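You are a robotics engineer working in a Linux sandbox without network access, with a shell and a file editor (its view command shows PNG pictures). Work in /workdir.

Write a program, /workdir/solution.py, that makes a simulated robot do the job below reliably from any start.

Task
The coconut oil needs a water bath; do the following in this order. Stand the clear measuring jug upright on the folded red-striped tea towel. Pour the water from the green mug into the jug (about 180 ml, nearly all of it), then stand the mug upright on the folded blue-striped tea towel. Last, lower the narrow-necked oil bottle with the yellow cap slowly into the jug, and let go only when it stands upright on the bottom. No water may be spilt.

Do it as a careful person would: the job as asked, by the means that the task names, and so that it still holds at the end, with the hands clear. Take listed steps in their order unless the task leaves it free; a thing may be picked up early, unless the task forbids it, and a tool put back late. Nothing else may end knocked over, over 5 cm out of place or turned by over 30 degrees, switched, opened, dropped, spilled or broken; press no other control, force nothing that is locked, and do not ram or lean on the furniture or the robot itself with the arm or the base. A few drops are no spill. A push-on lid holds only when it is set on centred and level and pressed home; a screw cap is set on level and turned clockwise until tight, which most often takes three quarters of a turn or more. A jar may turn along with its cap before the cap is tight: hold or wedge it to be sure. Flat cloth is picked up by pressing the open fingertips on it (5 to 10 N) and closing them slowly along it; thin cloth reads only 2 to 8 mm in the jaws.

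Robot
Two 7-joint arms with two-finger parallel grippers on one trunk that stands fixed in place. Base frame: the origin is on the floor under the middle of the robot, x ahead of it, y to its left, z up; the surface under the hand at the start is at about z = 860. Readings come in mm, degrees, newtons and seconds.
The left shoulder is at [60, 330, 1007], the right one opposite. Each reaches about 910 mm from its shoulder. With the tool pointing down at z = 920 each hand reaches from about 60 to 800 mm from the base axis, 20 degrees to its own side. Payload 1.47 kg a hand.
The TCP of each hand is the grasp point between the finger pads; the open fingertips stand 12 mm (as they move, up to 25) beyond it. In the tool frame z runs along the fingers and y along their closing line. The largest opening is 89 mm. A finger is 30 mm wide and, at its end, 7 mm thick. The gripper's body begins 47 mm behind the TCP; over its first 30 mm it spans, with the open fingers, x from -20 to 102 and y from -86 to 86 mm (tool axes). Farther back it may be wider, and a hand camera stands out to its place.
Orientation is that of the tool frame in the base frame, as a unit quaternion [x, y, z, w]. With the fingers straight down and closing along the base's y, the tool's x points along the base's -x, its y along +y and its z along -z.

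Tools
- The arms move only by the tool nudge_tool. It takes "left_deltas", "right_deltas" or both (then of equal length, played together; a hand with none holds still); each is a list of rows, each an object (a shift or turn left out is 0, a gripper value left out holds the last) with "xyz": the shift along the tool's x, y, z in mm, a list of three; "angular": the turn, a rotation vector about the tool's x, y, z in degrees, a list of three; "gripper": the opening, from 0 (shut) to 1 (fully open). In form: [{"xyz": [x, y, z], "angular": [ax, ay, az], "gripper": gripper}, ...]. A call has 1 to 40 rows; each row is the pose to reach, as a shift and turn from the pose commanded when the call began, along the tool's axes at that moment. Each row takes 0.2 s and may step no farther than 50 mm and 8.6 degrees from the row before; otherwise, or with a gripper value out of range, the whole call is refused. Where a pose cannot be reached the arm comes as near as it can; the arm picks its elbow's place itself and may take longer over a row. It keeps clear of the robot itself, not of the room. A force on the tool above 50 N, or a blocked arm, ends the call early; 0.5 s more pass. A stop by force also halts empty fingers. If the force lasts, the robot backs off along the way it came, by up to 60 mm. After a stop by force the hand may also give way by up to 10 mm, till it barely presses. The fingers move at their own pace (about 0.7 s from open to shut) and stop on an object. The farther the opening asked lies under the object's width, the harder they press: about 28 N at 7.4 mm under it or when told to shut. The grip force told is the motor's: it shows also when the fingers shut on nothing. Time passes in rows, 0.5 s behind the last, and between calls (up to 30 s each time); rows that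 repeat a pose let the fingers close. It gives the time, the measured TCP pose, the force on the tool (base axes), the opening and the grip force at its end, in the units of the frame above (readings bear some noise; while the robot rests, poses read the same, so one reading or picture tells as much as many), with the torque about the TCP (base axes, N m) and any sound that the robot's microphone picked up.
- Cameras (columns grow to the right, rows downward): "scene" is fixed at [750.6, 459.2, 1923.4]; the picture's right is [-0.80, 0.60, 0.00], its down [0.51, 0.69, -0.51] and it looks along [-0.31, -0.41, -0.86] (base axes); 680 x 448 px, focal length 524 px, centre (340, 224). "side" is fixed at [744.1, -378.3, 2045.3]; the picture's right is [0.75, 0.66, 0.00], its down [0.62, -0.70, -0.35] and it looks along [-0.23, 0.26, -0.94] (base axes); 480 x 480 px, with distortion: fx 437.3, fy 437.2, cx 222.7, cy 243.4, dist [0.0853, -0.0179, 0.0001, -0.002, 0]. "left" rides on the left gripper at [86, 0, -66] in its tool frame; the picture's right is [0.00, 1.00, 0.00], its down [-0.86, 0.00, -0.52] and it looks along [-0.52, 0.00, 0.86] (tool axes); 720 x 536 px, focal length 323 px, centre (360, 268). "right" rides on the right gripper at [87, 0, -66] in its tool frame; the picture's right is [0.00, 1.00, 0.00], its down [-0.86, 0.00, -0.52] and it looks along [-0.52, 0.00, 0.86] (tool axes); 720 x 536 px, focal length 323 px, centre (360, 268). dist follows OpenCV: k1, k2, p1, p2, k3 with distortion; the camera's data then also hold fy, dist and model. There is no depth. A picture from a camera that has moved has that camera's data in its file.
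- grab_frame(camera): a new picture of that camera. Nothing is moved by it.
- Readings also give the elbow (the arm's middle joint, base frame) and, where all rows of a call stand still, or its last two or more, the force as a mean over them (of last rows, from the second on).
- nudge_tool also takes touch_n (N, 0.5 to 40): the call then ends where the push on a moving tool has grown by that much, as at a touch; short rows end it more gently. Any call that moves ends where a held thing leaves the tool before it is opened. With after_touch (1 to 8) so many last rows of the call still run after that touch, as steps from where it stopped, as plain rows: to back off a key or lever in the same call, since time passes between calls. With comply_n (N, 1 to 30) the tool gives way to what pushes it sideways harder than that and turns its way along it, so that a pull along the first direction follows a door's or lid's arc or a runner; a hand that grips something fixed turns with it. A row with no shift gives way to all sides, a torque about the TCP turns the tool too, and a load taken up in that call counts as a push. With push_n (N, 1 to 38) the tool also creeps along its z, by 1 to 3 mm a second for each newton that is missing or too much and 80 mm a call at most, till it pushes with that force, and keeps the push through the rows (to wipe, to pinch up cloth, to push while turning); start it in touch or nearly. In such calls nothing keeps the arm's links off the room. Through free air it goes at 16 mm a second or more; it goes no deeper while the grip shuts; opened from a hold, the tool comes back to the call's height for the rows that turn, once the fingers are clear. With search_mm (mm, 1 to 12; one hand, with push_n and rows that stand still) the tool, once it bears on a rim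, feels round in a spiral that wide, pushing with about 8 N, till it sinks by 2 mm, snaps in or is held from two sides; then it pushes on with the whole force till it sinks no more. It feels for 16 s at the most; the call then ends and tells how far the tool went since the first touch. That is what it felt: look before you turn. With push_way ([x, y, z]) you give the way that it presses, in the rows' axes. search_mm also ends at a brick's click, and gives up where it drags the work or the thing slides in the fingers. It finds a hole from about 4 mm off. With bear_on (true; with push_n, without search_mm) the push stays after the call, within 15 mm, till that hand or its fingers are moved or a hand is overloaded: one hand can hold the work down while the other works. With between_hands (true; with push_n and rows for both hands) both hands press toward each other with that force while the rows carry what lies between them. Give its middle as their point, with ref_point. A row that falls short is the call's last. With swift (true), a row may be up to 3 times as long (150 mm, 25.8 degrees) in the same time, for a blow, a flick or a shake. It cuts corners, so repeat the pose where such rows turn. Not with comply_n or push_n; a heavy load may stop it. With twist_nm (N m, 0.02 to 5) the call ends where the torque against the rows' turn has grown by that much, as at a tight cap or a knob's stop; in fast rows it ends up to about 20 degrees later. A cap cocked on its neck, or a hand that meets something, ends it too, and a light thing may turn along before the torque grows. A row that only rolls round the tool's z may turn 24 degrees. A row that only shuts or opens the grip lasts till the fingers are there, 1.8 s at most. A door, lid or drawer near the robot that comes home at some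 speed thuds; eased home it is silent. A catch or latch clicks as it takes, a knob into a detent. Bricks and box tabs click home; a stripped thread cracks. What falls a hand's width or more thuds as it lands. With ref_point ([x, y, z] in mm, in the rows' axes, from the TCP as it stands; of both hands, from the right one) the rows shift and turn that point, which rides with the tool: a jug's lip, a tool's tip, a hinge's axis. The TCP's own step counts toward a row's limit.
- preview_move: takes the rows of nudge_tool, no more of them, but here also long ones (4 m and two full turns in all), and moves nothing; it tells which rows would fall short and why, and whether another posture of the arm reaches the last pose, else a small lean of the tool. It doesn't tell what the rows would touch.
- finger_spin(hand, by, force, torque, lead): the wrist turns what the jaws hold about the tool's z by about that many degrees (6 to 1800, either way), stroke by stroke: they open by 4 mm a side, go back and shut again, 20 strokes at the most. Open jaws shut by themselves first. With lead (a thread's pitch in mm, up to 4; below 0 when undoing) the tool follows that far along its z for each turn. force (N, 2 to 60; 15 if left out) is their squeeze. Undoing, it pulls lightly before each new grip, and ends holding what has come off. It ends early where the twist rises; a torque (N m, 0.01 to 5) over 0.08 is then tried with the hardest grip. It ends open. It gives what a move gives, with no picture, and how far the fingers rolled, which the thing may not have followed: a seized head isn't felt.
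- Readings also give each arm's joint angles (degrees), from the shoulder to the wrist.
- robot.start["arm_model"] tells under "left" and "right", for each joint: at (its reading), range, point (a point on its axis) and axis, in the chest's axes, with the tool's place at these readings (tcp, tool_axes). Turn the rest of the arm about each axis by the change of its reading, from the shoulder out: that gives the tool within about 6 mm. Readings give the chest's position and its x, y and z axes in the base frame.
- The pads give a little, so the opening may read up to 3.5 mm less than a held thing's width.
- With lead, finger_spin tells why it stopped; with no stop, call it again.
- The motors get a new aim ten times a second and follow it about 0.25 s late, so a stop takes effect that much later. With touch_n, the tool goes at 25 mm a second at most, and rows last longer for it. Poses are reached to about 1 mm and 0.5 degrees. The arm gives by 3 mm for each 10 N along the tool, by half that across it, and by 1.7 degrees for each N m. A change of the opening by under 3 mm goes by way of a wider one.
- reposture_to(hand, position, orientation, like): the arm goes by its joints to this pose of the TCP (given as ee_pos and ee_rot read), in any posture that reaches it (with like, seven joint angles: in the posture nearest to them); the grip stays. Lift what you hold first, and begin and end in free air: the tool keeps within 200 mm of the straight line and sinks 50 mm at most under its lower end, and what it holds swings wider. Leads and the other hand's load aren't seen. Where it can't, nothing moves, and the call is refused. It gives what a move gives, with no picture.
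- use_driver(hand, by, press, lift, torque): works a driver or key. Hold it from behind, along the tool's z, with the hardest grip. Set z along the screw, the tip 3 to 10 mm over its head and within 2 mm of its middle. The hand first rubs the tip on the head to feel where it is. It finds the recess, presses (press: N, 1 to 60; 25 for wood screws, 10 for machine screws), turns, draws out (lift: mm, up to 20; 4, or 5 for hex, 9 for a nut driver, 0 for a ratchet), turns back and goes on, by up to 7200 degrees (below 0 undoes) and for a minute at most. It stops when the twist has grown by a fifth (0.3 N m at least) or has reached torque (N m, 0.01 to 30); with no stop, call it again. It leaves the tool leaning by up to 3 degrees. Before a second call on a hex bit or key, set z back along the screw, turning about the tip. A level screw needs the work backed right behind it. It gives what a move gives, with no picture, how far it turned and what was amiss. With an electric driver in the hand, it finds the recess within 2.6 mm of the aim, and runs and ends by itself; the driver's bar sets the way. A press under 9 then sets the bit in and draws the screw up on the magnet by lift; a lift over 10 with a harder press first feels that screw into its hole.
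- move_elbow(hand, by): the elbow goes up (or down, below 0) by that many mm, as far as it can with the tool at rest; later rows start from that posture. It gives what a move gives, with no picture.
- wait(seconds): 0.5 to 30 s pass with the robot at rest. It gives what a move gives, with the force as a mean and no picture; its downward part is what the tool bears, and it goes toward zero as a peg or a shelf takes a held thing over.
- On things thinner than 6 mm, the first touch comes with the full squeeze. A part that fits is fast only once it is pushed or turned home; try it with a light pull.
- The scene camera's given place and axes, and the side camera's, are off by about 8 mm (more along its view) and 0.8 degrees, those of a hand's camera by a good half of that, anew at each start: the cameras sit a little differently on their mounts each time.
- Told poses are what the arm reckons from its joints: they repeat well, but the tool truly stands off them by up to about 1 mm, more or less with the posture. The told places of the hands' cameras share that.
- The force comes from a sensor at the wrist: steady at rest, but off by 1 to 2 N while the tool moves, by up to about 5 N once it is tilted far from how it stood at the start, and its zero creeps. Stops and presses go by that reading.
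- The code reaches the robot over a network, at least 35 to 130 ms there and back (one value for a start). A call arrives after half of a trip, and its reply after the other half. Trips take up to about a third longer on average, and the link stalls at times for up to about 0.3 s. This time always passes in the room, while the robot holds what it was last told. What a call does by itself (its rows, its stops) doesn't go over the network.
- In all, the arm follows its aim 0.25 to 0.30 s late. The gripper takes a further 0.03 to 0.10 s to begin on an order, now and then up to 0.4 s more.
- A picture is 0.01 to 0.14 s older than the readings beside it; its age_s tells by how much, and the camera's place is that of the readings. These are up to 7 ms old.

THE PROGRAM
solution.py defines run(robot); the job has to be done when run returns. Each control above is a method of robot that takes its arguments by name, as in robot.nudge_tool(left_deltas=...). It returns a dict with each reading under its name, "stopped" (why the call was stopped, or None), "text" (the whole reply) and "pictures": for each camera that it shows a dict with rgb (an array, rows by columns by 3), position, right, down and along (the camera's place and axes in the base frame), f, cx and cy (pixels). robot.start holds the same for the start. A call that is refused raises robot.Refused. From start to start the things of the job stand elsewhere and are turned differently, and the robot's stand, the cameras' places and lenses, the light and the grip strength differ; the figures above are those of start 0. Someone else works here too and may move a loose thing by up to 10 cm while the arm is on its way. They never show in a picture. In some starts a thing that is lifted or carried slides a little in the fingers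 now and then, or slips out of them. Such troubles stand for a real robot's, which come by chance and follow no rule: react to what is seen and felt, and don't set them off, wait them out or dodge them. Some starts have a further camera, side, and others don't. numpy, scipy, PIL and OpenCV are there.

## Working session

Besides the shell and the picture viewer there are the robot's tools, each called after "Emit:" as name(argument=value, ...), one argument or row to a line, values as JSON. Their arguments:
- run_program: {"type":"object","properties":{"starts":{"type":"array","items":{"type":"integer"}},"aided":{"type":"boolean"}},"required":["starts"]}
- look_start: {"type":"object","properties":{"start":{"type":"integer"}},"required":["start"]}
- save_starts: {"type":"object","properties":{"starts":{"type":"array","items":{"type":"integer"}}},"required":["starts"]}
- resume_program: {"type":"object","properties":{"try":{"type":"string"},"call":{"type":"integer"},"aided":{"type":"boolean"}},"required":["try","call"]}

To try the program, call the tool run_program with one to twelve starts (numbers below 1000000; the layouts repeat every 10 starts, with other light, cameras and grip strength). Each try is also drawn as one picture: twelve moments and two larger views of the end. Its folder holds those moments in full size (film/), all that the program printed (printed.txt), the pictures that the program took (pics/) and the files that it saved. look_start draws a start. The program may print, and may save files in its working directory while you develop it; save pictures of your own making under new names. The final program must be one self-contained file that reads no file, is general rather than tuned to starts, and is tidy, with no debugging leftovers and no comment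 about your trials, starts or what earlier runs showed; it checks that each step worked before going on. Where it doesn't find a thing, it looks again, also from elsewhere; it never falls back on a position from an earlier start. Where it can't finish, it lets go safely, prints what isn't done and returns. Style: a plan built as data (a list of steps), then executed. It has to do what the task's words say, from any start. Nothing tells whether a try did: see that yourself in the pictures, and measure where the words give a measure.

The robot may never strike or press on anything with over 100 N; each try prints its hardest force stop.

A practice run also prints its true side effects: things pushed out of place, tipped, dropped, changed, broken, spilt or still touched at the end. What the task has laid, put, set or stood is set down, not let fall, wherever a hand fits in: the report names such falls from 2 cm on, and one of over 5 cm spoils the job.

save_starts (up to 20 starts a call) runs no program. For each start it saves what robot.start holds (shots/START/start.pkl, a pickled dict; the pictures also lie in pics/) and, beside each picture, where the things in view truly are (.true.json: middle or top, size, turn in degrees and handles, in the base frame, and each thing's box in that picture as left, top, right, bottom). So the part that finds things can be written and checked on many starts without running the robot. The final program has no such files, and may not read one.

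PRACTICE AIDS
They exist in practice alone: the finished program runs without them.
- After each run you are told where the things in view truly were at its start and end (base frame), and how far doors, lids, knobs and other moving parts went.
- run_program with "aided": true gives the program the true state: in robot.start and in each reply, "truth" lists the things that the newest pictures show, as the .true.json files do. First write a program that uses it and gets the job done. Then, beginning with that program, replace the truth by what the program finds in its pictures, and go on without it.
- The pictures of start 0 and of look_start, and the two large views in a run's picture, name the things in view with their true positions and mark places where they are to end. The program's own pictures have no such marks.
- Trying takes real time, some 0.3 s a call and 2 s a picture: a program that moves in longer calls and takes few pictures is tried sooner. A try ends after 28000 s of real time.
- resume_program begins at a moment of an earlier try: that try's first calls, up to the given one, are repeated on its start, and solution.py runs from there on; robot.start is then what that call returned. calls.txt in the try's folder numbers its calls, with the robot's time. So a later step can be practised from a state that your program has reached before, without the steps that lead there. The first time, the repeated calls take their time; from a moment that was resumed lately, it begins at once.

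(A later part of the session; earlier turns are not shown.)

```bash
cd /workdir && ls && cat build.sh && wc -l parts/*.py && cat parts/00_head.py parts/10_geometry.py parts/20_camera.py
```

```text
build.sh
dev
exp
mont.py
parts
parts_v1
parts_v2
parts_v3
pics
runs
shots
show.sh
solution.py
start0
viz
#!/bin/bash
cd /workdir; cat parts/*.py dev/hooks.py > solution.py; python3 -c "import ast;ast.parse(open('solution.py').read())" && wc -l solution.py
  125 parts/00_head.py
  183 parts/10_geometry.py
  166 parts/20_camera.py
  178 parts/30_find.py
   92 parts/40_hand.py
  186 parts/50_plan.py
  310 parts/60_job.py
  218 parts/70_steps.py
 1458 total
"""Water bath for the coconut oil. Lengths are in mm, angles in degrees, forces in N."""
from collections import Counter
from contextlib import suppress
from copy import copy
from dataclasses import dataclass
from functools import cached_property
from itertools import combinations, product

import cv2
import numpy as np
from scipy import ndimage
from scipy.optimize import least_squares, minimize
from scipy.spatial.transform import Rotation

UP = np.array([0.0, 0.0, 1.0])
COUNTER = 860.0
WORK_AREA = ((270.0, 860.0), (-760.0, 760.0))
TOWEL_SIDE, TOWEL_THICKNESS = 152.0, 17.0
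FULL_WIDTH = 89.0
ROW_TIME = 0.2
FREE, CARRY, GENTLE, CREEP = (200.0, 38.0), (110.0, 28.0), (45.0, 15.0), (10.0, 5.0)   # mm and degrees a second
POURING = (320.0, 70.0)   # brisk and without a pause: a trickle would run down the mug's wall
DRY_TILTS, WET_TILTS = (0.0, 15.0, 30.0), (45.0, 60.0, 75.0, 90.0, 108.0)
POUR_INSIDE = 44.0        # how far the mug's lip is inside the jug's rim
POUR_CLEARANCE = 27.0     # between the mug's wall and the jug's rim
WATER_ML = 180.0
JUG_FLOOR = 4.0
CARRY_LEVEL = COUNTER + TOWEL_THICKNESS + 30.0   # of a carried thing's foot, where nothing is in its way
REST_PULL = np.array([0.1, 0.0, 0.4, 0.0, 0.1, 0.0, 0.0])
ROOM_TINT = np.array([1.04, 1.0, 0.86])
MOUNT_SPREAD = np.array([5.0, 5.0, 5.0, 0.5, 0.5, 0.5])


@dataclass(frozen=True)
class Shape:
    """A round thing in its own frame: origin under its axis, z up, x toward its handle."""
    name: str
    foot: tuple          # radius and height of the lower circle of the part that is sought in pictures
    rim: tuple           # radius and height of the upper one
    wall_ink: str
    top_ink: str
    radius: float        # of the whole body
    jaws: float          # width where it is gripped
    opening: float       # of the fingers as they come
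    play: float          # how far it may slide in the fingers before it is gripped anew
    handle: tuple = ()   # radius and height along the handle's middle line
    handle_width: float = 0.0

    @property
    def height(self):
        return self.rim[1]

    @property
    def handle_line(self):
        return np.array([(radius, 0.0, z) for radius, z in self.handle]).reshape(-1, 3)

    @property
    def balls(self):
        """Balls (x, y, z, radius) that roughly fill it."""
        body = [(0, 0, z, self.radius) for z in np.linspace(0.7 * self.radius, self.height - self.radius, 4)]
        return np.array(body + [(radius, 0, z, self.handle_width / 2) for radius, z in self.handle[1::3]])

    @property
    def hull(self):
        return np.vstack([circle(self.radius, 0.0, 12), circle(self.radius, self.height, 12), self.handle_line])


JUG = Shape("jug", (50.0, 2.0), (59.5, 145.0), "pale", "pale", 62.0, 6.0, 44.0, 12.0,
            ((68, 133), (78, 133), (88, 130), (95, 118), (95, 103), (95, 88), (94, 73), (94, 58), (93, 43)), 22.0)
MUG = Shape("mug", (38.0, 2.0), (39.5, 95.0), "green", "bright", 39.5, 78.0, FULL_WIDTH, 13.0,
            ((47, 79), (56, 80), (66, 74), (71, 60), (70, 46), (65, 32), (56, 21), (47, 16)), 14.0)
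BOTTLE = Shape("bottle", (17.5, 181.0), (17.5, 204.0), "yellow", "yellow", 30.0, 35.0, 62.0, 11.0)

HOVER = COUNTER + 255.0   # a TCP height from which the fingers clear every thing of the job
STAND = (-20.0, 0.0, 40.0, 0.0, 2000.0)   # the robot's own post: x, y, radius, bottom, top
CAMERA_PLACE = np.array([86.0, 0.0, -66.0])
BEST_SIGHT = np.array([-0.40, 0.0, 0.9165])   # in tool axes: in the picture's middle, clear of the fingers

# Groups of the left hand's poses (place, azimuth, pitch) for the survey; the right hand's are mirrored.
# A group of three is a stereo set.
SURVEY = [
    [((400, 330, 1240), 45, 50)],
    [((440, 270, 1270), 0, 15), ((440, 220, 1270), 0, 15), ((470, 270, 1305), 0, 15)],
    [((400, 200, 1230), -50, 55)],
    [((440, 230, 1260), 0, 48), ((440, 180, 1260), 0, 48), ((395, 230, 1255), 0, 48)],
]
SURVEY_SHIFTS = np.array([(0.0, 0.0, 0.0), (-30.0, 90.0, 20.0), (10.0, -50.0, 30.0)])   # for each new attempt

HEADINGS = np.arange(0.0, 360.0, 1.5)
SLIDING = np.eye(6)[:2]
BALL = np.array([way / np.linalg.norm(way) for way in product((-1.0, 0.0, 1.0), repeat=3) if any(way)])


class Mishap(Exception):
    """Something went otherwise than planned; the step can be tried again."""


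@dataclass
class Thing:
    shape: Shape
    frame: np.ndarray            # where it was last seen or put
    holder: "Hand" = None
    in_hand: np.ndarray = None   # its frame in the holder's tool axes
    gripped: np.ndarray = None   # the same, as it was when the fingers shut
    seen: bool = False           # whether a picture has shown it standing since it was last handled
    evidence: np.ndarray = 0.0   # of where its handle points

    @property
    def now(self):
        return self.holder.pose @ self.in_hand if self.holder else self.frame

    def seen_at(self, frame, views):
        """Takes the place from the frame, and the handle's direction from all views since it last moved."""
        if gap(frame, self.frame)[0] > 15:
            self.evidence = handle_belief(self.frame, 0.3)
        self.frame, self.seen = pose(frame[:3, 3], self.frame[:3, :3]), True
        if self.shape.handle:
            self.evidence = self.evidence + handle_evidence(views, self.shape, frame)
            self.frame = pose(frame[:3, 3], turn(UP, handle_heading(self.evidence)))
            log('handle', self.shape.name, self.frame)

    def left_at(self, level):
        """Notes that the hand no longer holds it."""
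        self.frame, self.holder, self.seen = upright(at_height(self.now, level)), None, False
        self.evidence = handle_belief(self.frame, 3.0)


# ---------------------------------------------------------------- geometry

def pose(position, rotation=np.eye(3)):
    """A 4 x 4 pose, or a stack of them; most helpers here take stacks as well."""
    position = np.asarray(position, float)
    out = np.tile(np.eye(4), (*np.broadcast_shapes(position.shape[:-1], rotation.shape[:-2]), 1, 1))
    out[..., :3, :3], out[..., :3, 3] = rotation, position
    return out


def turn(axis, degrees):
    return Rotation.from_rotvec(axis * np.asarray(degrees, float)[..., None], degrees=True).as_matrix()


def heading(degrees):
    angle = np.radians(degrees)
    return np.stack([np.cos(angle), np.sin(angle), np.zeros_like(angle)], -1)


def bearing(vector):
    return np.degrees(np.arctan2(vector[..., 1], vector[..., 0]))


def wrapped(degrees):
    return (degrees + 180.0) % 360.0 - 180.0


def pointing(azimuth, pitch=90.0, camera_above=False):
    """Tool axes for fingers that point along azimuth, pitch below level, and close horizontally."""
    z = heading(azimuth) * np.cos(np.radians(pitch)) - UP * np.sin(np.radians(pitch))
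    y = heading(azimuth + (-90.0 if camera_above else 90.0))
    return np.column_stack([np.cross(y, z), y, z])


def shifted(frame, by):
    return pose(frame[..., :3, 3] + by, frame[..., :3, :3])


def at_height(frame, z):
    return shifted(frame, UP * (z - frame[..., 2, 3])[..., None])


def upright(frame):
    return pose(frame[:3, 3], turn(UP, bearing(frame[:3, 0])))


def lean(frame):
    return np.degrees(np.arccos(np.clip(frame[2, 2], -1.0, 1.0)))


def placed(frame, points):
    return points @ np.swapaxes(frame[..., :3, :3], -1, -2) + frame[..., None, :3, 3]


def gap(a, b):
    """The distance and the angle between two poses."""
    angle = Rotation.from_matrix(np.swapaxes(a[..., :3, :3], -1, -2) @ b[..., :3, :3]).magnitude()
    return np.linalg.norm(a[..., :3, 3] - b[..., :3, 3], axis=-1), np.degrees(angle)


def between(a, b, share):
    """The pose a share of the way from a to b."""
    spin = Rotation.from_matrix(np.swapaxes(a[..., :3, :3], -1, -2) @ b[..., :3, :3]).as_rotvec()
    out = a + (b - a) * share
    out[..., :3, :3] = a[..., :3, :3] @ Rotation.from_rotvec(spin * share).as_matrix()
    return out


def circle(radius, z, count):
    angle = np.linspace(0.0, 2 * np.pi, count, endpoint=False)
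    return np.column_stack([radius * np.cos(angle), radius * np.sin(angle), np.full(count, z)])


def unit(vectors):
    return vectors / np.maximum(np.linalg.norm(vectors, axis=-1, keepdims=True), 1e-9)


# ---------------------------------------------------------------- the arm's kinematics

class Chain:
    """Kinematics of one arm, for many postures at once. Joint angles are in radians."""

    def __init__(self, start, side):
        model = start["arm_model"][side]
        axes, origin = np.array(start["chest axes"]).T, np.array(start["chest position"])
        self.zero = np.radians(model["at"])
        self.low, self.high = np.radians(model["range"]).T
        self.points = np.array(model["point"]) @ axes.T + origin
        self.axes = unit(np.array(model["axis"]) @ axes.T)
        self.skews = np.array([np.cross(np.eye(3), axis) for axis in self.axes])
        self.tool = pose(axes @ model["tcp"] + origin,
                         Rotation.from_matrix(axes @ np.array(model["tool_axes"]).T).as_matrix())
        self.shoulder = self.points[1]

    def forward(self, q):
        """Tool poses, and a point on and the direction of each joint's axis."""
        rotation, shift = np.tile(np.eye(3), (len(q), 1, 1)), np.zeros((len(q), 3))
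        points, axes = np.empty((2, len(q), 7, 3))
        for i, (point, skew) in enumerate(zip(self.points, self.skews)):
            angle = (q[:, i] - self.zero[i])[:, None, None]
            points[:, i], axes[:, i] = rotation @ point + shift, rotation @ self.axes[i]
            rotation = rotation @ (np.eye(3) + np.sin(angle) * skew + (1 - np.cos(angle)) * (skew @ skew))
            shift = points[:, i] - rotation @ point
        tool = np.tile(np.eye(4), (len(q), 1, 1))
        tool[:, :3, :3], tool[:, :3, 3] = rotation @ self.tool[:3, :3], rotation @ self.tool[:3, 3] + shift
        return tool, points, axes

    def solve(self, q, goals, rounds, rest=None):
        """Goes to the goals by the least joint motion, as the arm does; also gives the miss in mm."""
        for done in range(rounds + 1):
            tool, points, axes = self.forward(q)
            spin = Rotation.from_matrix(goals[:, :3, :3] @ np.swapaxes(tool[:, :3, :3], 1, 2)).as_rotvec()
            error = np.hstack([goals[:, :3, 3] - tool[:, :3, 3], 300.0 * spin])
            if done == rounds:
                return q, np.linalg.norm(error, axis=1)
            columns = np.concatenate([np.cross(axes, tool[:, None, :3, 3] - points), 300.0 * axes], axis=2)
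            jacobian = np.swapaxes(columns, 1, 2)
            drift = np.zeros_like(q) if rest is None or done > rounds - 4 else REST_PULL * (rest - q)
            error = error[..., None] - jacobian @ drift[..., None]
            step = drift + (columns @ np.linalg.solve(jacobian @ columns + 20.0 * np.eye(6), error))[..., 0]
            q = q + step * np.minimum(1.0, 0.4 / np.abs(step).max(axis=1, keepdims=True).clip(1e-9))

    def postures(self, goals):
        """Elbow-up postures for the tool poses, and how far each misses."""
        wrists = goals[:, :3, 3] - 247.0 * goals[:, :3, 2] - self.shoulder
        rest = np.tile(np.radians([0.0, -10.0, 0.0, 90.0, 0.0, 80.0, 0.0]), (len(goals), 1))
        rest[:, 0] = np.arctan2(wrists[:, 1], wrists[:, 0]) * np.sign(self.axes[0, 2])
        tool, _, axes = self.forward(rest)
        rest[:, 6] = np.arctan2((np.cross(tool[:, :3, 1], goals[:, :3, 1]) * axes[:, 6]).sum(1),
                                (tool[:, :3, 1] * goals[:, :3, 1]).sum(1))
        q, miss = self.solve(rest, goals, 30, rest)
        q[:, ::2] = (q[:, ::2] + np.pi) % (2 * np.pi) - np.pi
        return q, miss

    def swing(self, q, goals, steps=12):
        """The postures on the straight way through the joints' space."""
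        return [q + (goals - q) * share for share in np.linspace(0.0, 1.0, steps + 1)[1:]]

    def margin(self, q):
        """Degrees left to the nearest joint stop."""
        return np.degrees(np.minimum(q - self.low, self.high - q).min(axis=1))


def box(*spans):
    return np.array(list(product(*spans)), float)


def fingertip(width):
    """How far the fingertips stand beyond the TCP."""
    return 12.0 + 13.0 * np.sqrt(max(1.0 - (width / FULL_WIDTH) ** 2, 0.0))


def finger_boxes(width):
    """Corners of the parts of the gripper that its own camera sees, in tool axes."""
    half, tip = width / 2, fingertip(width)
    finger = [box((-16.5, 16.5), (half - 2, half + 11), (tip - 50, tip + 1)),
              box((-18, 18), (half - 8, half + 42), (-56, tip - 42))]
    return finger + [part * [1, -1, 1] for part in finger] + [box((-30, 30), (-45, 45), (-58, -45))]


def hand_balls(width):
    """Balls (x, y, z, radius) that fill the gripper and its camera, in tool axes."""
    half, tip = width / 2, fingertip(width)
    finger = np.array([(0, half + 2, tip - 10, 13), (0, half + 4, tip - 35, 15), (0, half + 22, tip - 68, 21),
                       (0, 25, -75, 30)])
    body = [(0, 0, -115, 42), (0, 0, -165, 44), (90, 0, -80, 24), (58, 0, -106, 14), (-44, 0, -102, 26)]
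    return np.vstack([finger, finger * [1, -1, 1, 1], body])


def link_balls(points):
    """Balls that fill the arm's links, from the points on its joints' axes."""
    shares = np.array([0.0, 0.25, 0.5, 0.75])[:, None]
    middles = np.concatenate([points[:, None, a] + shares * (points[:, None, b] - points[:, None, a])
                              for a, b in ((1, 3), (3, 5))] + [points[:, 5:], points[:, 5:].mean(1, keepdims=True)], 1)
    radii = np.array([80, 80, 80, 80, 80, 80, 75, 65, 65, 55, 60.0])
    return np.concatenate([middles, np.broadcast_to(radii[:, None], (*middles.shape[:2], 1))], 2)


def moved_balls(frames, balls):
    middles = placed(frames, balls[..., :3])
    return np.concatenate([middles, np.broadcast_to(balls[..., 3:], (*middles.shape[:-1], 1))], -1)


# ---------------------------------------------------------------- pictures

def excess(channel, others):
    """How far one colour channel stands out, as a share of its own value."""
    return (channel - others) / (channel + 30.0)


def ramp(values, low, high):
    return np.clip((values - low) / (high - low), 0.0, 1.0)


def balanced(rgb):
    """The picture without its camera's colour cast: what is nearly grey gets the tint of the room's light."""
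    pixels = rgb[::4, ::4].reshape(-1, 3) + 1.0
    tints = pixels / pixels[:, 1:2] / ROOM_TINT
    greyish = (np.abs(np.log(tints)).max(1) < 0.35) & (pixels.min(1) > 20) & (pixels.max(1) < 245)
    return (rgb / np.median(np.vstack([tints[greyish], np.ones((200, 3))]), axis=0)).astype(np.float32)


# Each ink rises by about 1 from the surroundings to the thing that has it.
INKS = {
    "pale": lambda r, g, b: np.log(np.minimum(np.minimum(r, g), b) + 15.0) / 0.35,
    "bright": lambda r, g, b: np.log(g + 15.0) / 0.45,
    "green": lambda r, g, b: 2 * ramp(excess(g, np.maximum(r, b)), 0.09, 0.27),
    "yellow": lambda r, g, b: 2 * ramp(excess(r, b), 0.25, 0.45) * ramp(np.minimum(r, g), 35, 65),
    "red": lambda r, g, b: ramp(excess(r, np.maximum(g, b)), 0.2, 0.35),
    "blue": lambda r, g, b: ramp(excess(b, r), 0.15, 0.3),
}


def sample(image, pixels):
    flat = pixels.reshape(-1, 2).astype(np.float32)
    rows = np.pad(flat, ((0, -len(flat) % 1024), (0, 0))).reshape(-1, 1024, 2)
    return cv2.remap(image, rows, None, cv2.INTER_LINEAR).ravel()[:len(flat)].reshape(pixels.shape[:-1])


class View:
    """A picture and its camera.

    mount is the camera's error, as a shift and a turn in its own axes. boxes (sets of corners)
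    and balls (rows of x, y, z, radius) are the parts of the robot that may cover the scene.
    """

    def __init__(self, picture, mount=np.zeros(6), boxes=(), balls=()):
        self.picture, self.rgb = picture, np.ascontiguousarray(picture["rgb"])
        self.boxes, self.balls = list(boxes), balls
        self.focal = np.array([picture["f"], picture.get("fy", picture["f"])])
        self.centre = np.array([picture["cx"], picture["cy"]]) - 0.5
        self.size = np.array(self.rgb.shape[1::-1])
        self.colours, self.inks = cv2.split(balanced(self.rgb)), {}
        self.remount(mount)

    def remount(self, mount):
        told = np.column_stack([self.picture[name] for name in ("right", "down", "along")])
        self.origin = self.picture["position"] + told @ mount[:3]
        self.axes = told @ Rotation.from_rotvec(mount[3:], degrees=True).as_matrix()
        self.__dict__.pop("clear", None)

    def project(self, points):
        local = (points - self.origin) @ self.axes
        return np.clip(local[..., :2] / np.maximum(local[..., 2:], 1e-3), -20, 20) * self.focal + self.centre

    def rays(self, pixels):
        flat = (pixels - self.centre) / self.focal
        return unit(np.concatenate([flat, np.ones_like(flat[..., :1])], -1) @ self.axes.T)

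    def without(self, mask, boxes):
        for corners in boxes:
            if ((corners - self.origin) @ self.axes[:, 2]).min() > 1.0:
                cv2.fillConvexPoly(mask, cv2.convexHull(self.project(corners).astype(np.int32)), 0.0)
        return mask

    @cached_property
    def clear(self):
        """1 where the robot does not cover the scene."""
        mask = np.pad(np.ones(self.size[::-1] - 4, np.float32), 2)
        for *middle, radius in self.balls:
            ahead = (middle - self.origin) @ self.axes[:, 2]
            if ahead > 1.8 * radius:
                self.without(mask, [middle + radius * BALL])
        return self.without(mask, self.boxes)

    def behind(self, covers):
        """The same view, with more of it covered."""
        view = copy(self)
        view.clear = self.without(self.clear.copy(), covers)
        return view

    def ink(self, name, blur):
        """An ink of the picture, blurred by about that many pixels."""
        key = name, max(round(2 * np.log2(blur)), -1)
        if key not in self.inks:
            if len(self.inks) >= 4:
                del self.inks[next(iter(self.inks))]
            ink = INKS[name](*self.colours).astype(np.float32)
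            self.inks[key] = cv2.GaussianBlur(ink, (0, 0), 2 ** (key[1] / 2))
        return self.inks[key]

    @cached_property
    def grey(self):
        return np.sqrt(cv2.cvtColor(self.rgb, cv2.COLOR_RGB2GRAY).astype(np.float32))


def calibrate(views):
    """The mount error of a hand's camera: the one with which the rays to matching features meet."""
    sift = cv2.SIFT_create(2500, contrastThreshold=0.015, enable_precise_upscale=True)
    features = [sift.detectAndCompute((16 * view.grey).astype(np.uint8), view.clear.astype(np.uint8))
                for view in views]
    pairs = []
    for (a, (keys_a, codes_a)), (b, (keys_b, codes_b)) in combinations(zip(views, features), 2):
        matches = np.array([(keys_a[best.queryIdx].pt, keys_b[best.trainIdx].pt)
                            for best, second in cv2.BFMatcher().knnMatch(codes_a, codes_b, k=2)
                            if best.distance < 0.72 * second.distance]).reshape(-1, 2, 2)
        pairs.append((a, b, matches[np.linalg.norm(matches[:, 0] - matches[:, 1], axis=1) > 4][:150]))

    def misses(mount):
        for view in views:
            view.remount(mount)
        out = []
        for a, b, matches in pairs:
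            base, ray_a, ray_b = b.origin - a.origin, a.rays(matches[:, 0]), b.rays(matches[:, 1])
            across_a, across_b = np.cross(base, ray_a), np.cross(base, ray_b)
            out.append(a.focal[0] * (across_a * ray_b).sum(1) / np.sqrt((across_a ** 2 + across_b ** 2).sum(1)))
        return np.concatenate(out)

    def softened(mount, scale):
        miss = misses(mount)
        return np.concatenate([np.sign(miss) * np.sqrt(np.log1p((miss / scale) ** 2)), mount / MOUNT_SPREAD])

    mount = np.zeros(6)
    for scale in (4.0, 1.5, 0.5):
        mount = least_squares(softened, mount, args=(scale,)).x
    return mount, int((np.abs(misses(mount)) < 1.0).sum())


def surface_points(middle, *others):
    """Points on the edges and textures that three views taken side by side agree on."""
    def texture(view):
        fine = cv2.GaussianBlur(view.grey, (0, 0), 0.8)
        return (fine - cv2.blur(fine, (9, 9))) * view.clear

    rays = middle.rays(np.stack(np.meshgrid(*map(np.arange, middle.size)), -1))
    rays /= (rays @ middle.axes[:, 2])[..., None]
    corners = np.array([(0, 0), (1, 0), (1, 1), (0, 1)]) * (middle.size - 1)
    depths = 1 / np.linspace(1 / 1000, 1 / 170, 100)
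    own, theirs = texture(middle), [texture(view) for view in others]
    energy = cv2.blur(own ** 2, (9, 9)) + 0.01
    percents, best, top = [], np.zeros(own.shape, np.int16), np.full(own.shape, -1.0, np.float32)
    for index, depth in enumerate(depths):
        likeness = np.ones_like(top)
        for view, image in zip(others, theirs):
            there = view.project(middle.origin + depth * rays[corners[:, 1], corners[:, 0]])
            warp = cv2.getPerspectiveTransform(there.astype(np.float32), corners.astype(np.float32))
            moved = cv2.warpPerspective(image, warp, tuple(middle.size))
            scale = np.sqrt(energy * (cv2.blur(moved ** 2, (9, 9)) + 0.01))
            likeness = np.minimum(likeness, cv2.blur(moved * own, (9, 9)) / scale)
        best[likeness > top], top = index, np.maximum(top, likeness)
        percents.append(np.round(100 * likeness).astype(np.int8))
    sure = top > 0.65
    for index, percent in enumerate(percents):
        sure &= (np.abs(best - index) <= 4) | (percent < 100 * top - 15)
    kept = np.where(sure, best, -1).astype(np.int16)
    cv2.filterSpeckles(kept, -1, 60, 1)
    return (middle.origin + rays[kept >= 0] * depths[best[kept >= 0], None]).astype(np.float32)
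```

```bash
cd /workdir && cat parts/30_find.py
```

```text
# ---------------------------------------------------------------- finding things

def soft(contrast):
    return contrast / np.sqrt(1.0 + contrast ** 2)


def outline_match(view, shape, frames, probe):
    """Summed contrast across the shape's outline, probe mm to each side, and how much of it is in view."""
    (foot_radius, foot_z), (rim_radius, rim_z) = shape.foot, shape.rim
    eyes = np.einsum("nji,nj->ni", frames[:, :3, :3], view.origin - frames[:, :3, 3])
    flare = (rim_radius - foot_radius) / (rim_z - foot_z)
    half = np.arccos(np.clip((foot_radius + flare * (eyes[:, 2] - foot_z)) / np.hypot(*eyes[:, :2].T), 0, 1))[:, None]
    spread = np.concatenate([np.linspace(-0.8, 0.8, 6), np.repeat([-1.0, 1.0], 5), np.zeros(24)])
    around = np.concatenate([np.zeros(16), np.linspace(-np.pi, np.pi, 24, endpoint=False)])
    rise = np.concatenate([np.zeros(6), np.tile(np.linspace(0.15, 0.85, 5), 2), np.ones(24)])
    angle = np.arctan2(eyes[:, 1], eyes[:, 0])[:, None] + half * spread + around
    radial = np.stack([np.cos(angle), np.sin(angle), np.zeros_like(angle)], -1)
    points = radial * (foot_radius + rise * (rim_radius - foot_radius))[:, None] \
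        + UP * (foot_z + rise * (rim_z - foot_z))[:, None]
    near_rim = (rise == 1) & (np.abs(around) < half)
    far_rim = (rise == 1) & ~near_rim
    outward = probe * unit(radial + 0.6 * UP * (1.0 * far_rim - (near_rim | (rise == 0)))[..., None])
    inner, outer = (view.project(placed(frames, points + sign * outward)) for sign in (-1, 1))
    blur = 0.45 * probe * view.focal[0] / np.median(np.linalg.norm(eyes - UP * rim_z, axis=1))
    wall, top = (sample(ink, inner) - sample(ink, outer)
                 for ink in (view.ink(shape.wall_ink, blur), view.ink(shape.top_ink, blur)))
    contrast = np.where(far_rim, top, np.where(near_rim, np.abs(wall), wall))
    weight = sample(view.clear, inner) * sample(view.clear, outer) * np.where(rise == 1, 1.0, np.minimum(half, 1.0))
    weight = weight * ~(far_rim & (eyes[:, 2:] < rim_z))
    if shape.wall_ink == shape.top_ink:
        weight = weight * np.where(near_rim, 0.2, 1.0)
    return (np.maximum(soft(contrast), -0.2) * weight).mean(1), weight.mean(1)


def outline_score(views, shape, frames, probe):
    """Mean contrast across the outline, from about 0 to 1; near views count more."""
    weights = np.array([1 / np.linalg.norm(view.origin - frames[:, :3, 3].mean(0)) for view in views])
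    matches = [outline_match(view, shape, frames, probe) for view in views]
    contrast, seen = np.tensordot(weights / weights.max(), matches, 1)
    return contrast / (np.maximum(seen, 0.35) + 0.03 * len(views))


def refine(views, shape, frame, freedoms, probes=(5.0, 3.0, 2.0, 1.5)):
    """Moves the frame to the best match. freedoms are rows of a shift and a turn about the rim's middle."""
    moves = np.array(list(product((0, -1, 1), repeat=len(freedoms)))) @ np.array(freedoms, float)
    for probe in probes:
        for size in (0.5, 0.2):
            steps = pose(moves[:, :3] * probe * size, Rotation.from_rotvec(moves[:, 3:] * probe * size, True).as_matrix())
            steps = pose(UP * shape.height) @ steps @ pose(-UP * shape.height)
            for _ in range(8):
                scores = outline_score(views, shape, frame @ steps, probe)
                frame = frame @ steps[scores.argmax()]
                if scores.argmax() == 0:
                    break
    return frame, float(outline_score(views, shape, frame[None], 3.0)[0])


def handle_evidence(views, shape, frame):
    """For each of the HEADINGS: how plainly a handle shows there, and how much of it would be in view."""
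    line = placed(pose(frame[:3, 3], turn(UP, HEADINGS)), shape.handle_line)
    body = placed(frame, np.vstack([circle(*shape.foot, 24), circle(*shape.rim, 24)]))
    evidence = np.zeros((2, len(HEADINGS)))
    for view in views:
        flank = (shape.handle_width / 2 + 4) * unit(np.cross(np.gradient(line, axis=1), line - view.origin))
        ink = view.ink(shape.wall_ink, 2.5 * view.focal[0] / np.linalg.norm(view.origin - line[0, 0]))
        middle, left, right = (sample(ink, view.project(line + side * flank)) for side in (0, -1, 1))
        shown = sample(view.behind([body]).clear, view.project(line))
        evidence += (shown * np.maximum(soft(middle - np.maximum(left, right)), -0.1)).mean(1), shown.mean(1)
    return evidence


def handle_belief(frame, strength):
    """Evidence that stands for a handle at the frame's x."""
    return strength * np.array([0.6 * np.exp(-(wrapped(HEADINGS - bearing(frame[:3, 0])) / 15) ** 2), np.ones(len(HEADINGS))])


def handle_heading(evidence):
    scores = ndimage.uniform_filter1d(evidence[0] / (evidence[1] + 0.4), 5, mode="wrap")
    log('scores', scores.max(), scores[np.abs(wrapped(HEADINGS - HEADINGS[scores.argmax()])) > 30].max())
    return HEADINGS[scores.argmax()]


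def grid(area, step):
    return np.stack(np.meshgrid(*(np.arange(low, high, step) for low, high in area), indexing="ij"), -1)


def area_around(frame, reach):
    return tuple((middle - reach, middle + reach) for middle in frame[:2, 3])


def find_standing(views, shape, area, level):
    """The best match for the shape standing upright in the area at that level, and its score."""
    spots = grid(area, 6.0 if shape.rim[0] < 30 else 8.0).reshape(-1, 2)
    frames = pose(np.column_stack([spots, np.full(len(spots), level)]))
    scores, found, batches = np.empty(len(frames)), [], 1 + len(frames) // 2500
    for batch in range(batches):
        scores[batch::batches] = outline_score(views, shape, frames[batch::batches], 7.0)
    for _ in range(4):
        best = scores.argmax()
        found.append(refine(views, shape, frames[best], SLIDING))
        scores[np.linalg.norm(spots - spots[best], axis=1) < 30] = -1
    return max(found, key=lambda each: each[1])


def find_slid(view, shape, frame):
    """The frame of a held shape that may have slid down, as seen from the side, and the score of that match."""
    slides = np.arange(-2.0, 46.0)
    frames = shifted(frame, -UP * slides[:, None])
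    scores = sum(outline_score([view], shape, frames, probe) for probe in (1.5, 3.0)) / 2
    best = (scores - 0.002 * np.abs(slides)).argmax()
    return frames[best], float(scores[best])


def silhouette(view, shape, frame):
    """Where the shape's own colour would show, at half the picture's size."""
    mask = np.zeros(view.size[::-1] // 2, np.uint8)
    eye = placed(np.linalg.inv(frame), view.origin[None])[0]
    parts = [(np.vstack([circle(*shape.foot, 24), circle(*shape.rim, 24)]), 1)]
    if eye[2] > shape.height and shape.top_ink != shape.wall_ink:
        parts.append((circle(*shape.rim, 24), 0))
    if eye[0] > shape.radius and shape.handle:
        parts.append(((shape.handle_line[:, None] + box((1, 2), (-6.5, 6.5), (-4, 4))).reshape(-1, 3), 1))
    for points, value in parts:
        corners = np.round(8 * view.project(placed(frame, points)) - 4).astype(np.int32)
        cv2.fillConvexPoly(mask, cv2.convexHull(corners), value, shift=4)
    return mask


def find_held(view, shape, frame, tool):
    """The frame of a shape that may have slid and swung between the pads, as the holding hand's camera sees it.

    Also gives how well its silhouette and its colour overlap, from 0 to 1.
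    """
    ink = cv2.resize(view.ink(shape.wall_ink, 1.0).clip(0, 1), tuple(view.size // 2), interpolation=cv2.INTER_AREA)
    ink *= cv2.dilate(silhouette(view, shape, frame), np.ones((61, 61), np.uint8))
    total, axis = ink.sum(), tool[:3, 1]
    swings = float(bool(shape.handle))

    def moved(slide, aside, swing):
        pivot = tool[:3, 3] - abs(slide) * frame[:3, 2] + aside * np.cross(axis, frame[:3, 2])
        return pose(pivot, turn(axis, swing * swings)) @ shifted(frame, -tool[:3, 3])

    def miss(motion):
        mask = silhouette(view, shape, moved(*motion))
        shared = ink[mask > 0].sum()
        return np.abs(motion) @ (0.0004, 0.001, 0.0003) - shared / (total + mask.sum() - shared)

    starts = sorted(box(np.arange(0, 31, 5), [0], np.arange(-25, 26, 5)), key=miss)[:3]
    best = min((minimize(miss, start, method="Nelder-Mead", tol=0.1,
                         options={"initial_simplex": start + 4 * np.eye(4, 3)}) for start in starts),
               key=lambda fit: fit.fun)
    return moved(*best.x), -best.fun


def find_towel(views, colour, area):
    """The middle of the striped square, and its score."""
    cell = 3.0
    spots = grid([(low - 110, high + 110) for low, high in area], cell)
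    points = np.dstack([spots, np.full(spots.shape[:2], COUNTER + 5.0)])   # its side and its reflection show too
    evidence, seen = np.zeros((2, *spots.shape[:2]), np.float32)
    for view in views:
        pixels = view.project(points)
        shown = sample(view.clear, pixels)
        cloth = cv2.morphologyEx(sample(view.ink(colour, 0.7), pixels) * shown, cv2.MORPH_CLOSE, np.ones((9, 9)))
        evidence += (2 * cloth - 1) * shown
        seen += shown
    evidence /= seen + 0.1
    offsets = grid([(-129.0, 130.0)] * 2, cell)
    best = -np.inf, None
    for yaw in range(0, 90, 6):
        edge = np.abs(offsets @ turn(UP, yaw)[:2, :2]).max(-1) - TOWEL_SIDE / 2
        kernel = (edge < 0) - 1.0 * ((edge >= 0) & (edge < 15))
        match = cv2.filter2D(evidence, -1, kernel / np.abs(kernel).sum(), borderType=cv2.BORDER_CONSTANT)
        if match.max() > best[0]:
            best = float(match.max()), pose(points.reshape(-1, 3)[match.argmax()], turn(UP, yaw))
    return at_height(best[1], COUNTER + TOWEL_THICKNESS), best[0]
```

```bash
cd /workdir && cat parts/40_hand.py parts/50_plan.py
```

```text
# ---------------------------------------------------------------- moving a hand

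class Hand:
    """One arm with its gripper and camera. Both hands share the newest readings."""

    def __init__(self, robot, side, readings):
        self.robot, self.side, self.readings = robot, side, readings
        self.chain = Chain(robot.start, side)
        self.outward = np.sign(self.chain.shoulder[1])
        self.mount = np.zeros(6)

    def read(self, name):
        return np.array(self.readings[f"{self.side}_{name}"], float)

    @property
    def pose(self):
        return pose(self.read("ee_pos"), Rotation.from_quat(self.read("ee_rot")).as_matrix())

    @property
    def joints(self):
        return np.radians(self.read("joint angles"))

    @property
    def width(self):
        return float(self.read("width"))

    def send(self, control, **arguments):
        """Calls a control of the robot and tells why it stopped early, if it did."""
        reply = control(**arguments)
        self.readings.update(reply)
        return reply["stopped"]

    def play(self, poses, **options):
        back = np.linalg.inv(self.pose)
        rows = [{"xyz": (back @ each)[:3, 3].tolist(),
                 "angular": Rotation.from_matrix((back @ each)[:3, :3]).as_rotvec(degrees=True).tolist()}
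                for each in poses]
        return self.send(self.robot.nudge_tool, **{f"{self.side}_deltas": rows}, **options)

    def move(self, *waypoints, pace=FREE, **options):
        """Goes through the poses, starting and ending gently; pace is in mm and degrees a second."""
        path = [self.pose, *waypoints]
        lengths = [max(np.divide(gap(a, b), pace)) + 1e-6 for a, b in zip(path, path[1:])]
        marks = np.concatenate([[0.0], np.cumsum(lengths)])
        calls = int(np.ceil(marks[-1] / (32 * ROW_TIME)))
        rows = int(np.ceil(marks[-1] / calls / ROW_TIME))
        speeds = np.concatenate([[0.33, 0.67], np.ones(max(rows - 2, 0)), [0.67, 0.33, 0.0]])
        for call in range(calls):
            times = marks[-1] * (call + np.cumsum(speeds) / speeds.sum()) / calls
            legs = np.clip(np.searchsorted(marks, times) - 1, 0, len(lengths) - 1)
            stopped = self.play([between(path[i], path[i + 1], (t - marks[i]) / lengths[i])
                                 for i, t in zip(legs, times)], **options)
            if stopped:
                return stopped
        return None

    def open_to(self, width):
        return self.send(self.robot.nudge_tool, **{f"{self.side}_deltas": [{"gripper": min(width / FULL_WIDTH, 1.0)}]})

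    def force(self, seconds=0.6):
        self.send(self.robot.wait, seconds=seconds)
        return self.read("mean force")

    def go(self, *waypoints, pace=FREE):
        """A move through free air, which has to arrive."""
        if max(gap(self.pose, waypoints[-1])) > 1.0 or len(waypoints) > 1:
            stopped = self.move(*waypoints, pace=pace)
            if stopped or max(gap(self.pose, waypoints[-1])) > 10.0:
                raise Mishap(f"the {self.side} hand did not arrive: {stopped or 'out of reach'}")

    def reaches(self, goals, margin):
        """Which of the poses near by the arm can take, with so many degrees left to its joints' stops."""
        q, miss = self.chain.solve(np.tile(self.joints, (len(goals), 1)), goals, 20)
        return (miss < 1.0) & (self.chain.margin(q) > margin)

    def rise(self, height, pace=FREE):
        """Goes up to that height, if it is lower, and draws in toward the shoulder where its reach ends."""
        if self.pose[2, 3] < height - 10:
            inward = unit((self.chain.shoulder - self.pose[:3, 3]) * (1, 1, 0))
            goals = shifted(at_height(self.pose, height), inward * np.arange(0.0, 150.0, 25.0)[:, None])
            self.move(goals[self.reaches(goals, 12.0).argmax()], pace=pace)

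    def travel(self, goal, joints):
        """Goes to the pose by the straight way through the joints' space, and ends in that posture."""
        self.go(*self.chain.forward(np.array(self.chain.swing(self.joints, joints)))[0][:-1], goal)
        if np.degrees(np.abs(self.joints - joints).max()) > 8.0:
            self.send(self.robot.reposture_to, hand=self.side, position=goal[:3, 3].tolist(),
                      orientation=Rotation.from_matrix(goal[:3, :3]).as_quat().tolist(),
                      like=np.degrees(joints).tolist())
            self.force()


# ---------------------------------------------------------------- planning

class Clutter:
    """Whatever else stands on the counter, as the distance to it from any point."""
    CELL = 10.0
    CORNER = np.array([100.0, -1000.0, COUNTER])
    CELLS = (100, 200, 75)

    def __init__(self, points):
        self.points = points
        cells = np.round((points - self.CORNER) / self.CELL).astype(int)
        cells = cells[((cells >= (0, 0, 4)) & (cells < self.CELLS)).all(1)]
        hits = np.zeros(self.CELLS, int)
        np.add.at(hits, tuple(cells.T), 1)
        solid = np.flip(np.logical_or.accumulate(np.flip(hits >= 4, 2), 2), 2)
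        patches, _ = ndimage.label(solid[..., 0], np.ones((3, 3)))
        solid &= (np.bincount(patches.ravel())[patches] >= 15)[..., None]
        self.field = (self.CELL * ndimage.distance_transform_edt(~solid)).astype(np.float32)

    def without(self, things):
        apart = [post_distance(self.points, [post]) > 18 for thing in things for post in posts_of(thing)]
        return Clutter(self.points[np.all(apart, axis=0)])

    def distance(self, points):
        cells = np.moveaxis((points - self.CORNER) / self.CELL, -1, 0)
        return ndimage.map_coordinates(self.field, cells, order=1, mode="nearest")


def posts_of(thing):
    """Upright cylinders (x, y, radius, bottom, top) round a thing and its handle."""
    shape, frame = thing.shape, thing.now
    posts = [(*frame[:2, 3], shape.radius, frame[2, 3], frame[2, 3] + shape.height)]
    if shape.handle:
        line = placed(frame, shape.handle_line)
        posts.append((*line[:, :2].mean(0), 22.0, frame[2, 3], line[:, 2].max() + 6))
    return posts


def post_distance(points, posts):
    x, y, radius, bottom, top = np.array(posts).T
    beside = np.hypot(points[..., :1] - x, points[..., 1:2] - y) - radius
    beyond = np.maximum(bottom - points[..., 2:], points[..., 2:] - top)
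    return (np.hypot(beside.clip(0), beyond.clip(0)) + np.maximum(beside, beyond).clip(None, 0)).min(-1)


class Rehearsal:
    """Plays an arm's moves in thought, many at once, and prices them; what cannot be done costs infinity."""

    def __init__(self, chain, width, clutter, posts):
        self.chain, self.hand, self.clutter, self.posts = chain, hand_balls(width), clutter, posts

    def room(self, balls):
        points = balls[..., :3]
        return np.minimum(self.clutter.distance(points), post_distance(points, self.posts)) - balls[..., 3]

    def price(self, q, load=None):
        """Prices of the joints' stops and of the room left round the links, the hand and the load."""
        tool, points, _ = self.chain.forward(q)
        parts = [(self.chain.margin(q), 6.0, 35.0)]
        for balls, least, ample in ((link_balls(points), 15.0, 90.0), (moved_balls(tool, self.hand), 4.0, 45.0)):
            over_counter = np.where(balls[..., 0] > 200, balls[..., 2] - balls[..., 3] - COUNTER, np.inf)
            parts.append((np.minimum(self.room(balls), over_counter).min(1), least, ample))
        parts.append((self.room(moved_balls(tool, load)).min(1) if load is not None else np.full(len(q), np.inf),
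                      -8.0, 45.0))
        return np.column_stack([np.where(left < least, np.inf, 6 * ((ample - left).clip(0) / (ample - least)) ** 2)
                                for left, least, ample in parts])

    def swing(self, q, goals):
        """The price of going from one posture to each of the goals by the joints."""
        return np.max([self.price(each) for each in self.chain.swing(q, goals)], axis=0).sum(1)

    def follow(self, q, cost, stops, loads=None):
        """Follows the stops (routes by stops of tool poses); gives the last postures and the grown costs."""
        q, cost, worst = q.copy(), cost.copy(), np.zeros((len(q), 4))
        start = self.chain.forward(q)[0]
        for end in np.swapaxes(stops, 0, 1):
            live = np.isfinite(cost + worst.sum(1))
            if not live.any():
                break
            distance, angle = gap(start[live], end[live])
            steps = int(np.ceil(max(distance.max() / 40, angle.max() / 12, 1e-3)))
            for share in np.linspace(0.0, 1.0, steps + 1)[1:]:
                after, miss = self.chain.solve(q[live], between(start[live], end[live], share), 3)
                swung = np.degrees(np.abs(after - q[live]).max(1))
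                strain = swung / np.maximum(distance / 4 + angle, 10.0) * steps
                price = self.price(after, None if loads is None else loads[live])
                price[:, 0] += np.where((miss > 1.0) | (strain > 4.0), np.inf, (strain - 1.8).clip(0) ** 2)
                cost[live] += 0.004 * swung + 0.03 * price.sum(1)
                q[live], worst[live] = after, np.maximum(worst[live], price)
            start = end
        return q, cost + worst.sum(1)


def grasps_for(shape):
    """Tool poses in the thing's own frame, and how much less each is liked than the best."""
    if shape is JUG:
        # A pinch along the flared wall, away from the handle and the spout.
        flare = np.degrees(np.arctan((shape.rim[0] - shape.foot[0]) / shape.height))
        return [(pose(56.0 * heading(at) + 122.0 * UP,
                      turn(heading(at + 90.0), flare) @ pointing(at + way, pitch, True)), (90.0 - pitch) / 10)
                for at, way, pitch in product((-135, -112, -90, -67, -45, 45, 67, 90, 112, 135), (-90, 90), (90, 70))]
    if shape is MUG:
        # As deep as the gripper's body lets the rim come, and with the handle clear of both fingers.
        depth = {pitch: min((41 - shape.radius * np.cos(np.radians(pitch))) / np.sin(np.radians(pitch)), 36.0)
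                 for pitch in (55.0, 65.0, 75.0, 90.0)}
        return [(pose(UP * (shape.height - depth[pitch]), pointing(azimuth, pitch)), abs(np.sin(np.radians(azimuth))))
                for azimuth, pitch in product((-45, -30, 0, 30, 45, 150, 165, 180, 195, 210), depth)]
    # The fingertips end at the cap's lower edge, above the bottle's shoulder.
    lowest = {pitch: fingertip(shape.jaws) * np.sin(np.radians(pitch)) + 15 * np.cos(np.radians(pitch))
              for pitch in (35.0, 50.0, 65.0, 90.0)}
    return [(pose(UP * (shape.foot[1] - 5 + lowest[pitch]), pointing(azimuth, pitch, True)), (90.0 - pitch) / 60)
            for azimuth, pitch in product(range(0, 360, 15), lowest)]


@dataclass
class Routes:
    """Ways to carry a thing: its frames on the way and at the end, each routes by stops."""
    way: np.ndarray
    ending: np.ndarray
    cost: np.ndarray
    choice: list


def routes_to(start, endings, costs, choices, rise):
    """Low routes from the start to above the first frame of each ending, coming in rise mm over that."""
    parts = []
    for lift, detour in ((0.0, 0.0), (0.0, -110.0), (0.0, 110.0), (30.0, 0.0), (140.0, 0.0)):
        goals = endings[:, 0]
        low = max(start[2, 3], CARRY_LEVEL + lift)
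        over = at_height(goals, np.maximum(goals[:, 2, 3] + rise, low))
        span = (start[:3, 3] - goals[:, :3, 3]) * (1, 1, 0)
        beside = shifted(over, unit(span) * np.minimum(np.linalg.norm(span, axis=1, keepdims=True), 160.0))
        first = np.broadcast_to(upright(at_height(start, low)), goals.shape)
        last = at_height(beside, low)
        middle = shifted(between(first, last, 0.5), detour * np.cross(UP, unit(span)))
        parts.append((np.stack([first, middle, last, beside, over], 1), costs + lift / 25 + abs(detour) / 100))
    ways, prices = zip(*parts)
    return Routes(np.concatenate(ways), np.concatenate([endings] * len(parts)), np.concatenate(prices),
                  choices * len(parts))


def standing_routes(start, spots, costs, rise, turns=range(-135, 181, 45)):
    """Routes that end with the thing upright on one of the spots, turned any way, and the hand rising from it."""
    choices = list(product(range(len(spots)), turns))
    endings = np.array([pose([spots[spot], spots[spot] + 160 * UP], turn(UP, bearing(start[:3, 0]) + by))
                        for spot, by in choices])
    return routes_to(start, endings, np.array([costs[spot] + abs(by) / 180 for spot, by in choices]), choices, rise)


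def pouring_frames(jug, lip, way, clearance, tilts):
    """Frames of the mug as it tips over its lip (a direction in its own frame) into the jug, toward way."""
    edge = pose(-MUG.rim[0] * heading(lip) - UP * MUG.height)
    frames = []
    for tilt in tilts:
        slope = np.radians(np.clip(tilt, 1e-3, 90.0))
        above = np.interp(tilt, (70, 105), (POUR_CLEARANCE, clearance)) \
            + min(MUG.height * np.cos(slope), POUR_INSIDE / np.tan(slope))
        place = jug[:3, 3] + UP * (JUG.height + above) - heading(way) * (JUG.rim[0] - POUR_INSIDE)
        frames.append(pose(place, turn(heading(way + 90.0), tilt) @ turn(UP, way - lip)) @ edge)
    return np.array(frames)


def pouring_routes(start, in_hand, jug):
    """Routes that end by tipping the mug away from the hand, over a lip clear of its handle and the fingers."""
    away = bearing(np.cross(in_hand[1, :3], UP))
    lips = sorted((side for side in (0.0, -20.0, 20.0, -40.0, 40.0) if abs(wrapped(away + side)) > 64), key=abs)[:1]
    choices = [(away + side, way, clearance) for side, way, clearance in product(lips, range(0, 360, 20), (26.0, 40.0))]
    if not choices:
        return None
    endings = np.array([pouring_frames(jug, *choice, DRY_TILTS + WET_TILTS) for choice in choices])
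    costs = np.array([abs(lip - away) / 30 + clearance / 10 for lip, _, clearance in choices])
    return routes_to(start, endings, costs, choices, 4.0)


def price_routes(rehearsal, shape, options):
    """Prices each (posture, cost so far, in_hand, routes); gives the best price, option and route."""
    index = [(number, route) for number, option in enumerate(options) for route in range(len(option[3].cost))]
    q, cost, in_hand = (np.array([options[number][part] for number, _ in index]) for part in range(3))
    way, ending, extra = (np.concatenate([getattr(option[3], part) for option in options])
                          for part in ("way", "ending", "cost"))
    to_tool = np.linalg.inv(in_hand)[:, None]
    q, cost = rehearsal.follow(q, cost + extra, way @ to_tool, moved_balls(in_hand, shape.balls))
    _, cost = rehearsal.follow(q, cost, ending @ to_tool)
    return cost.min(), *index[cost.argmin()]
```

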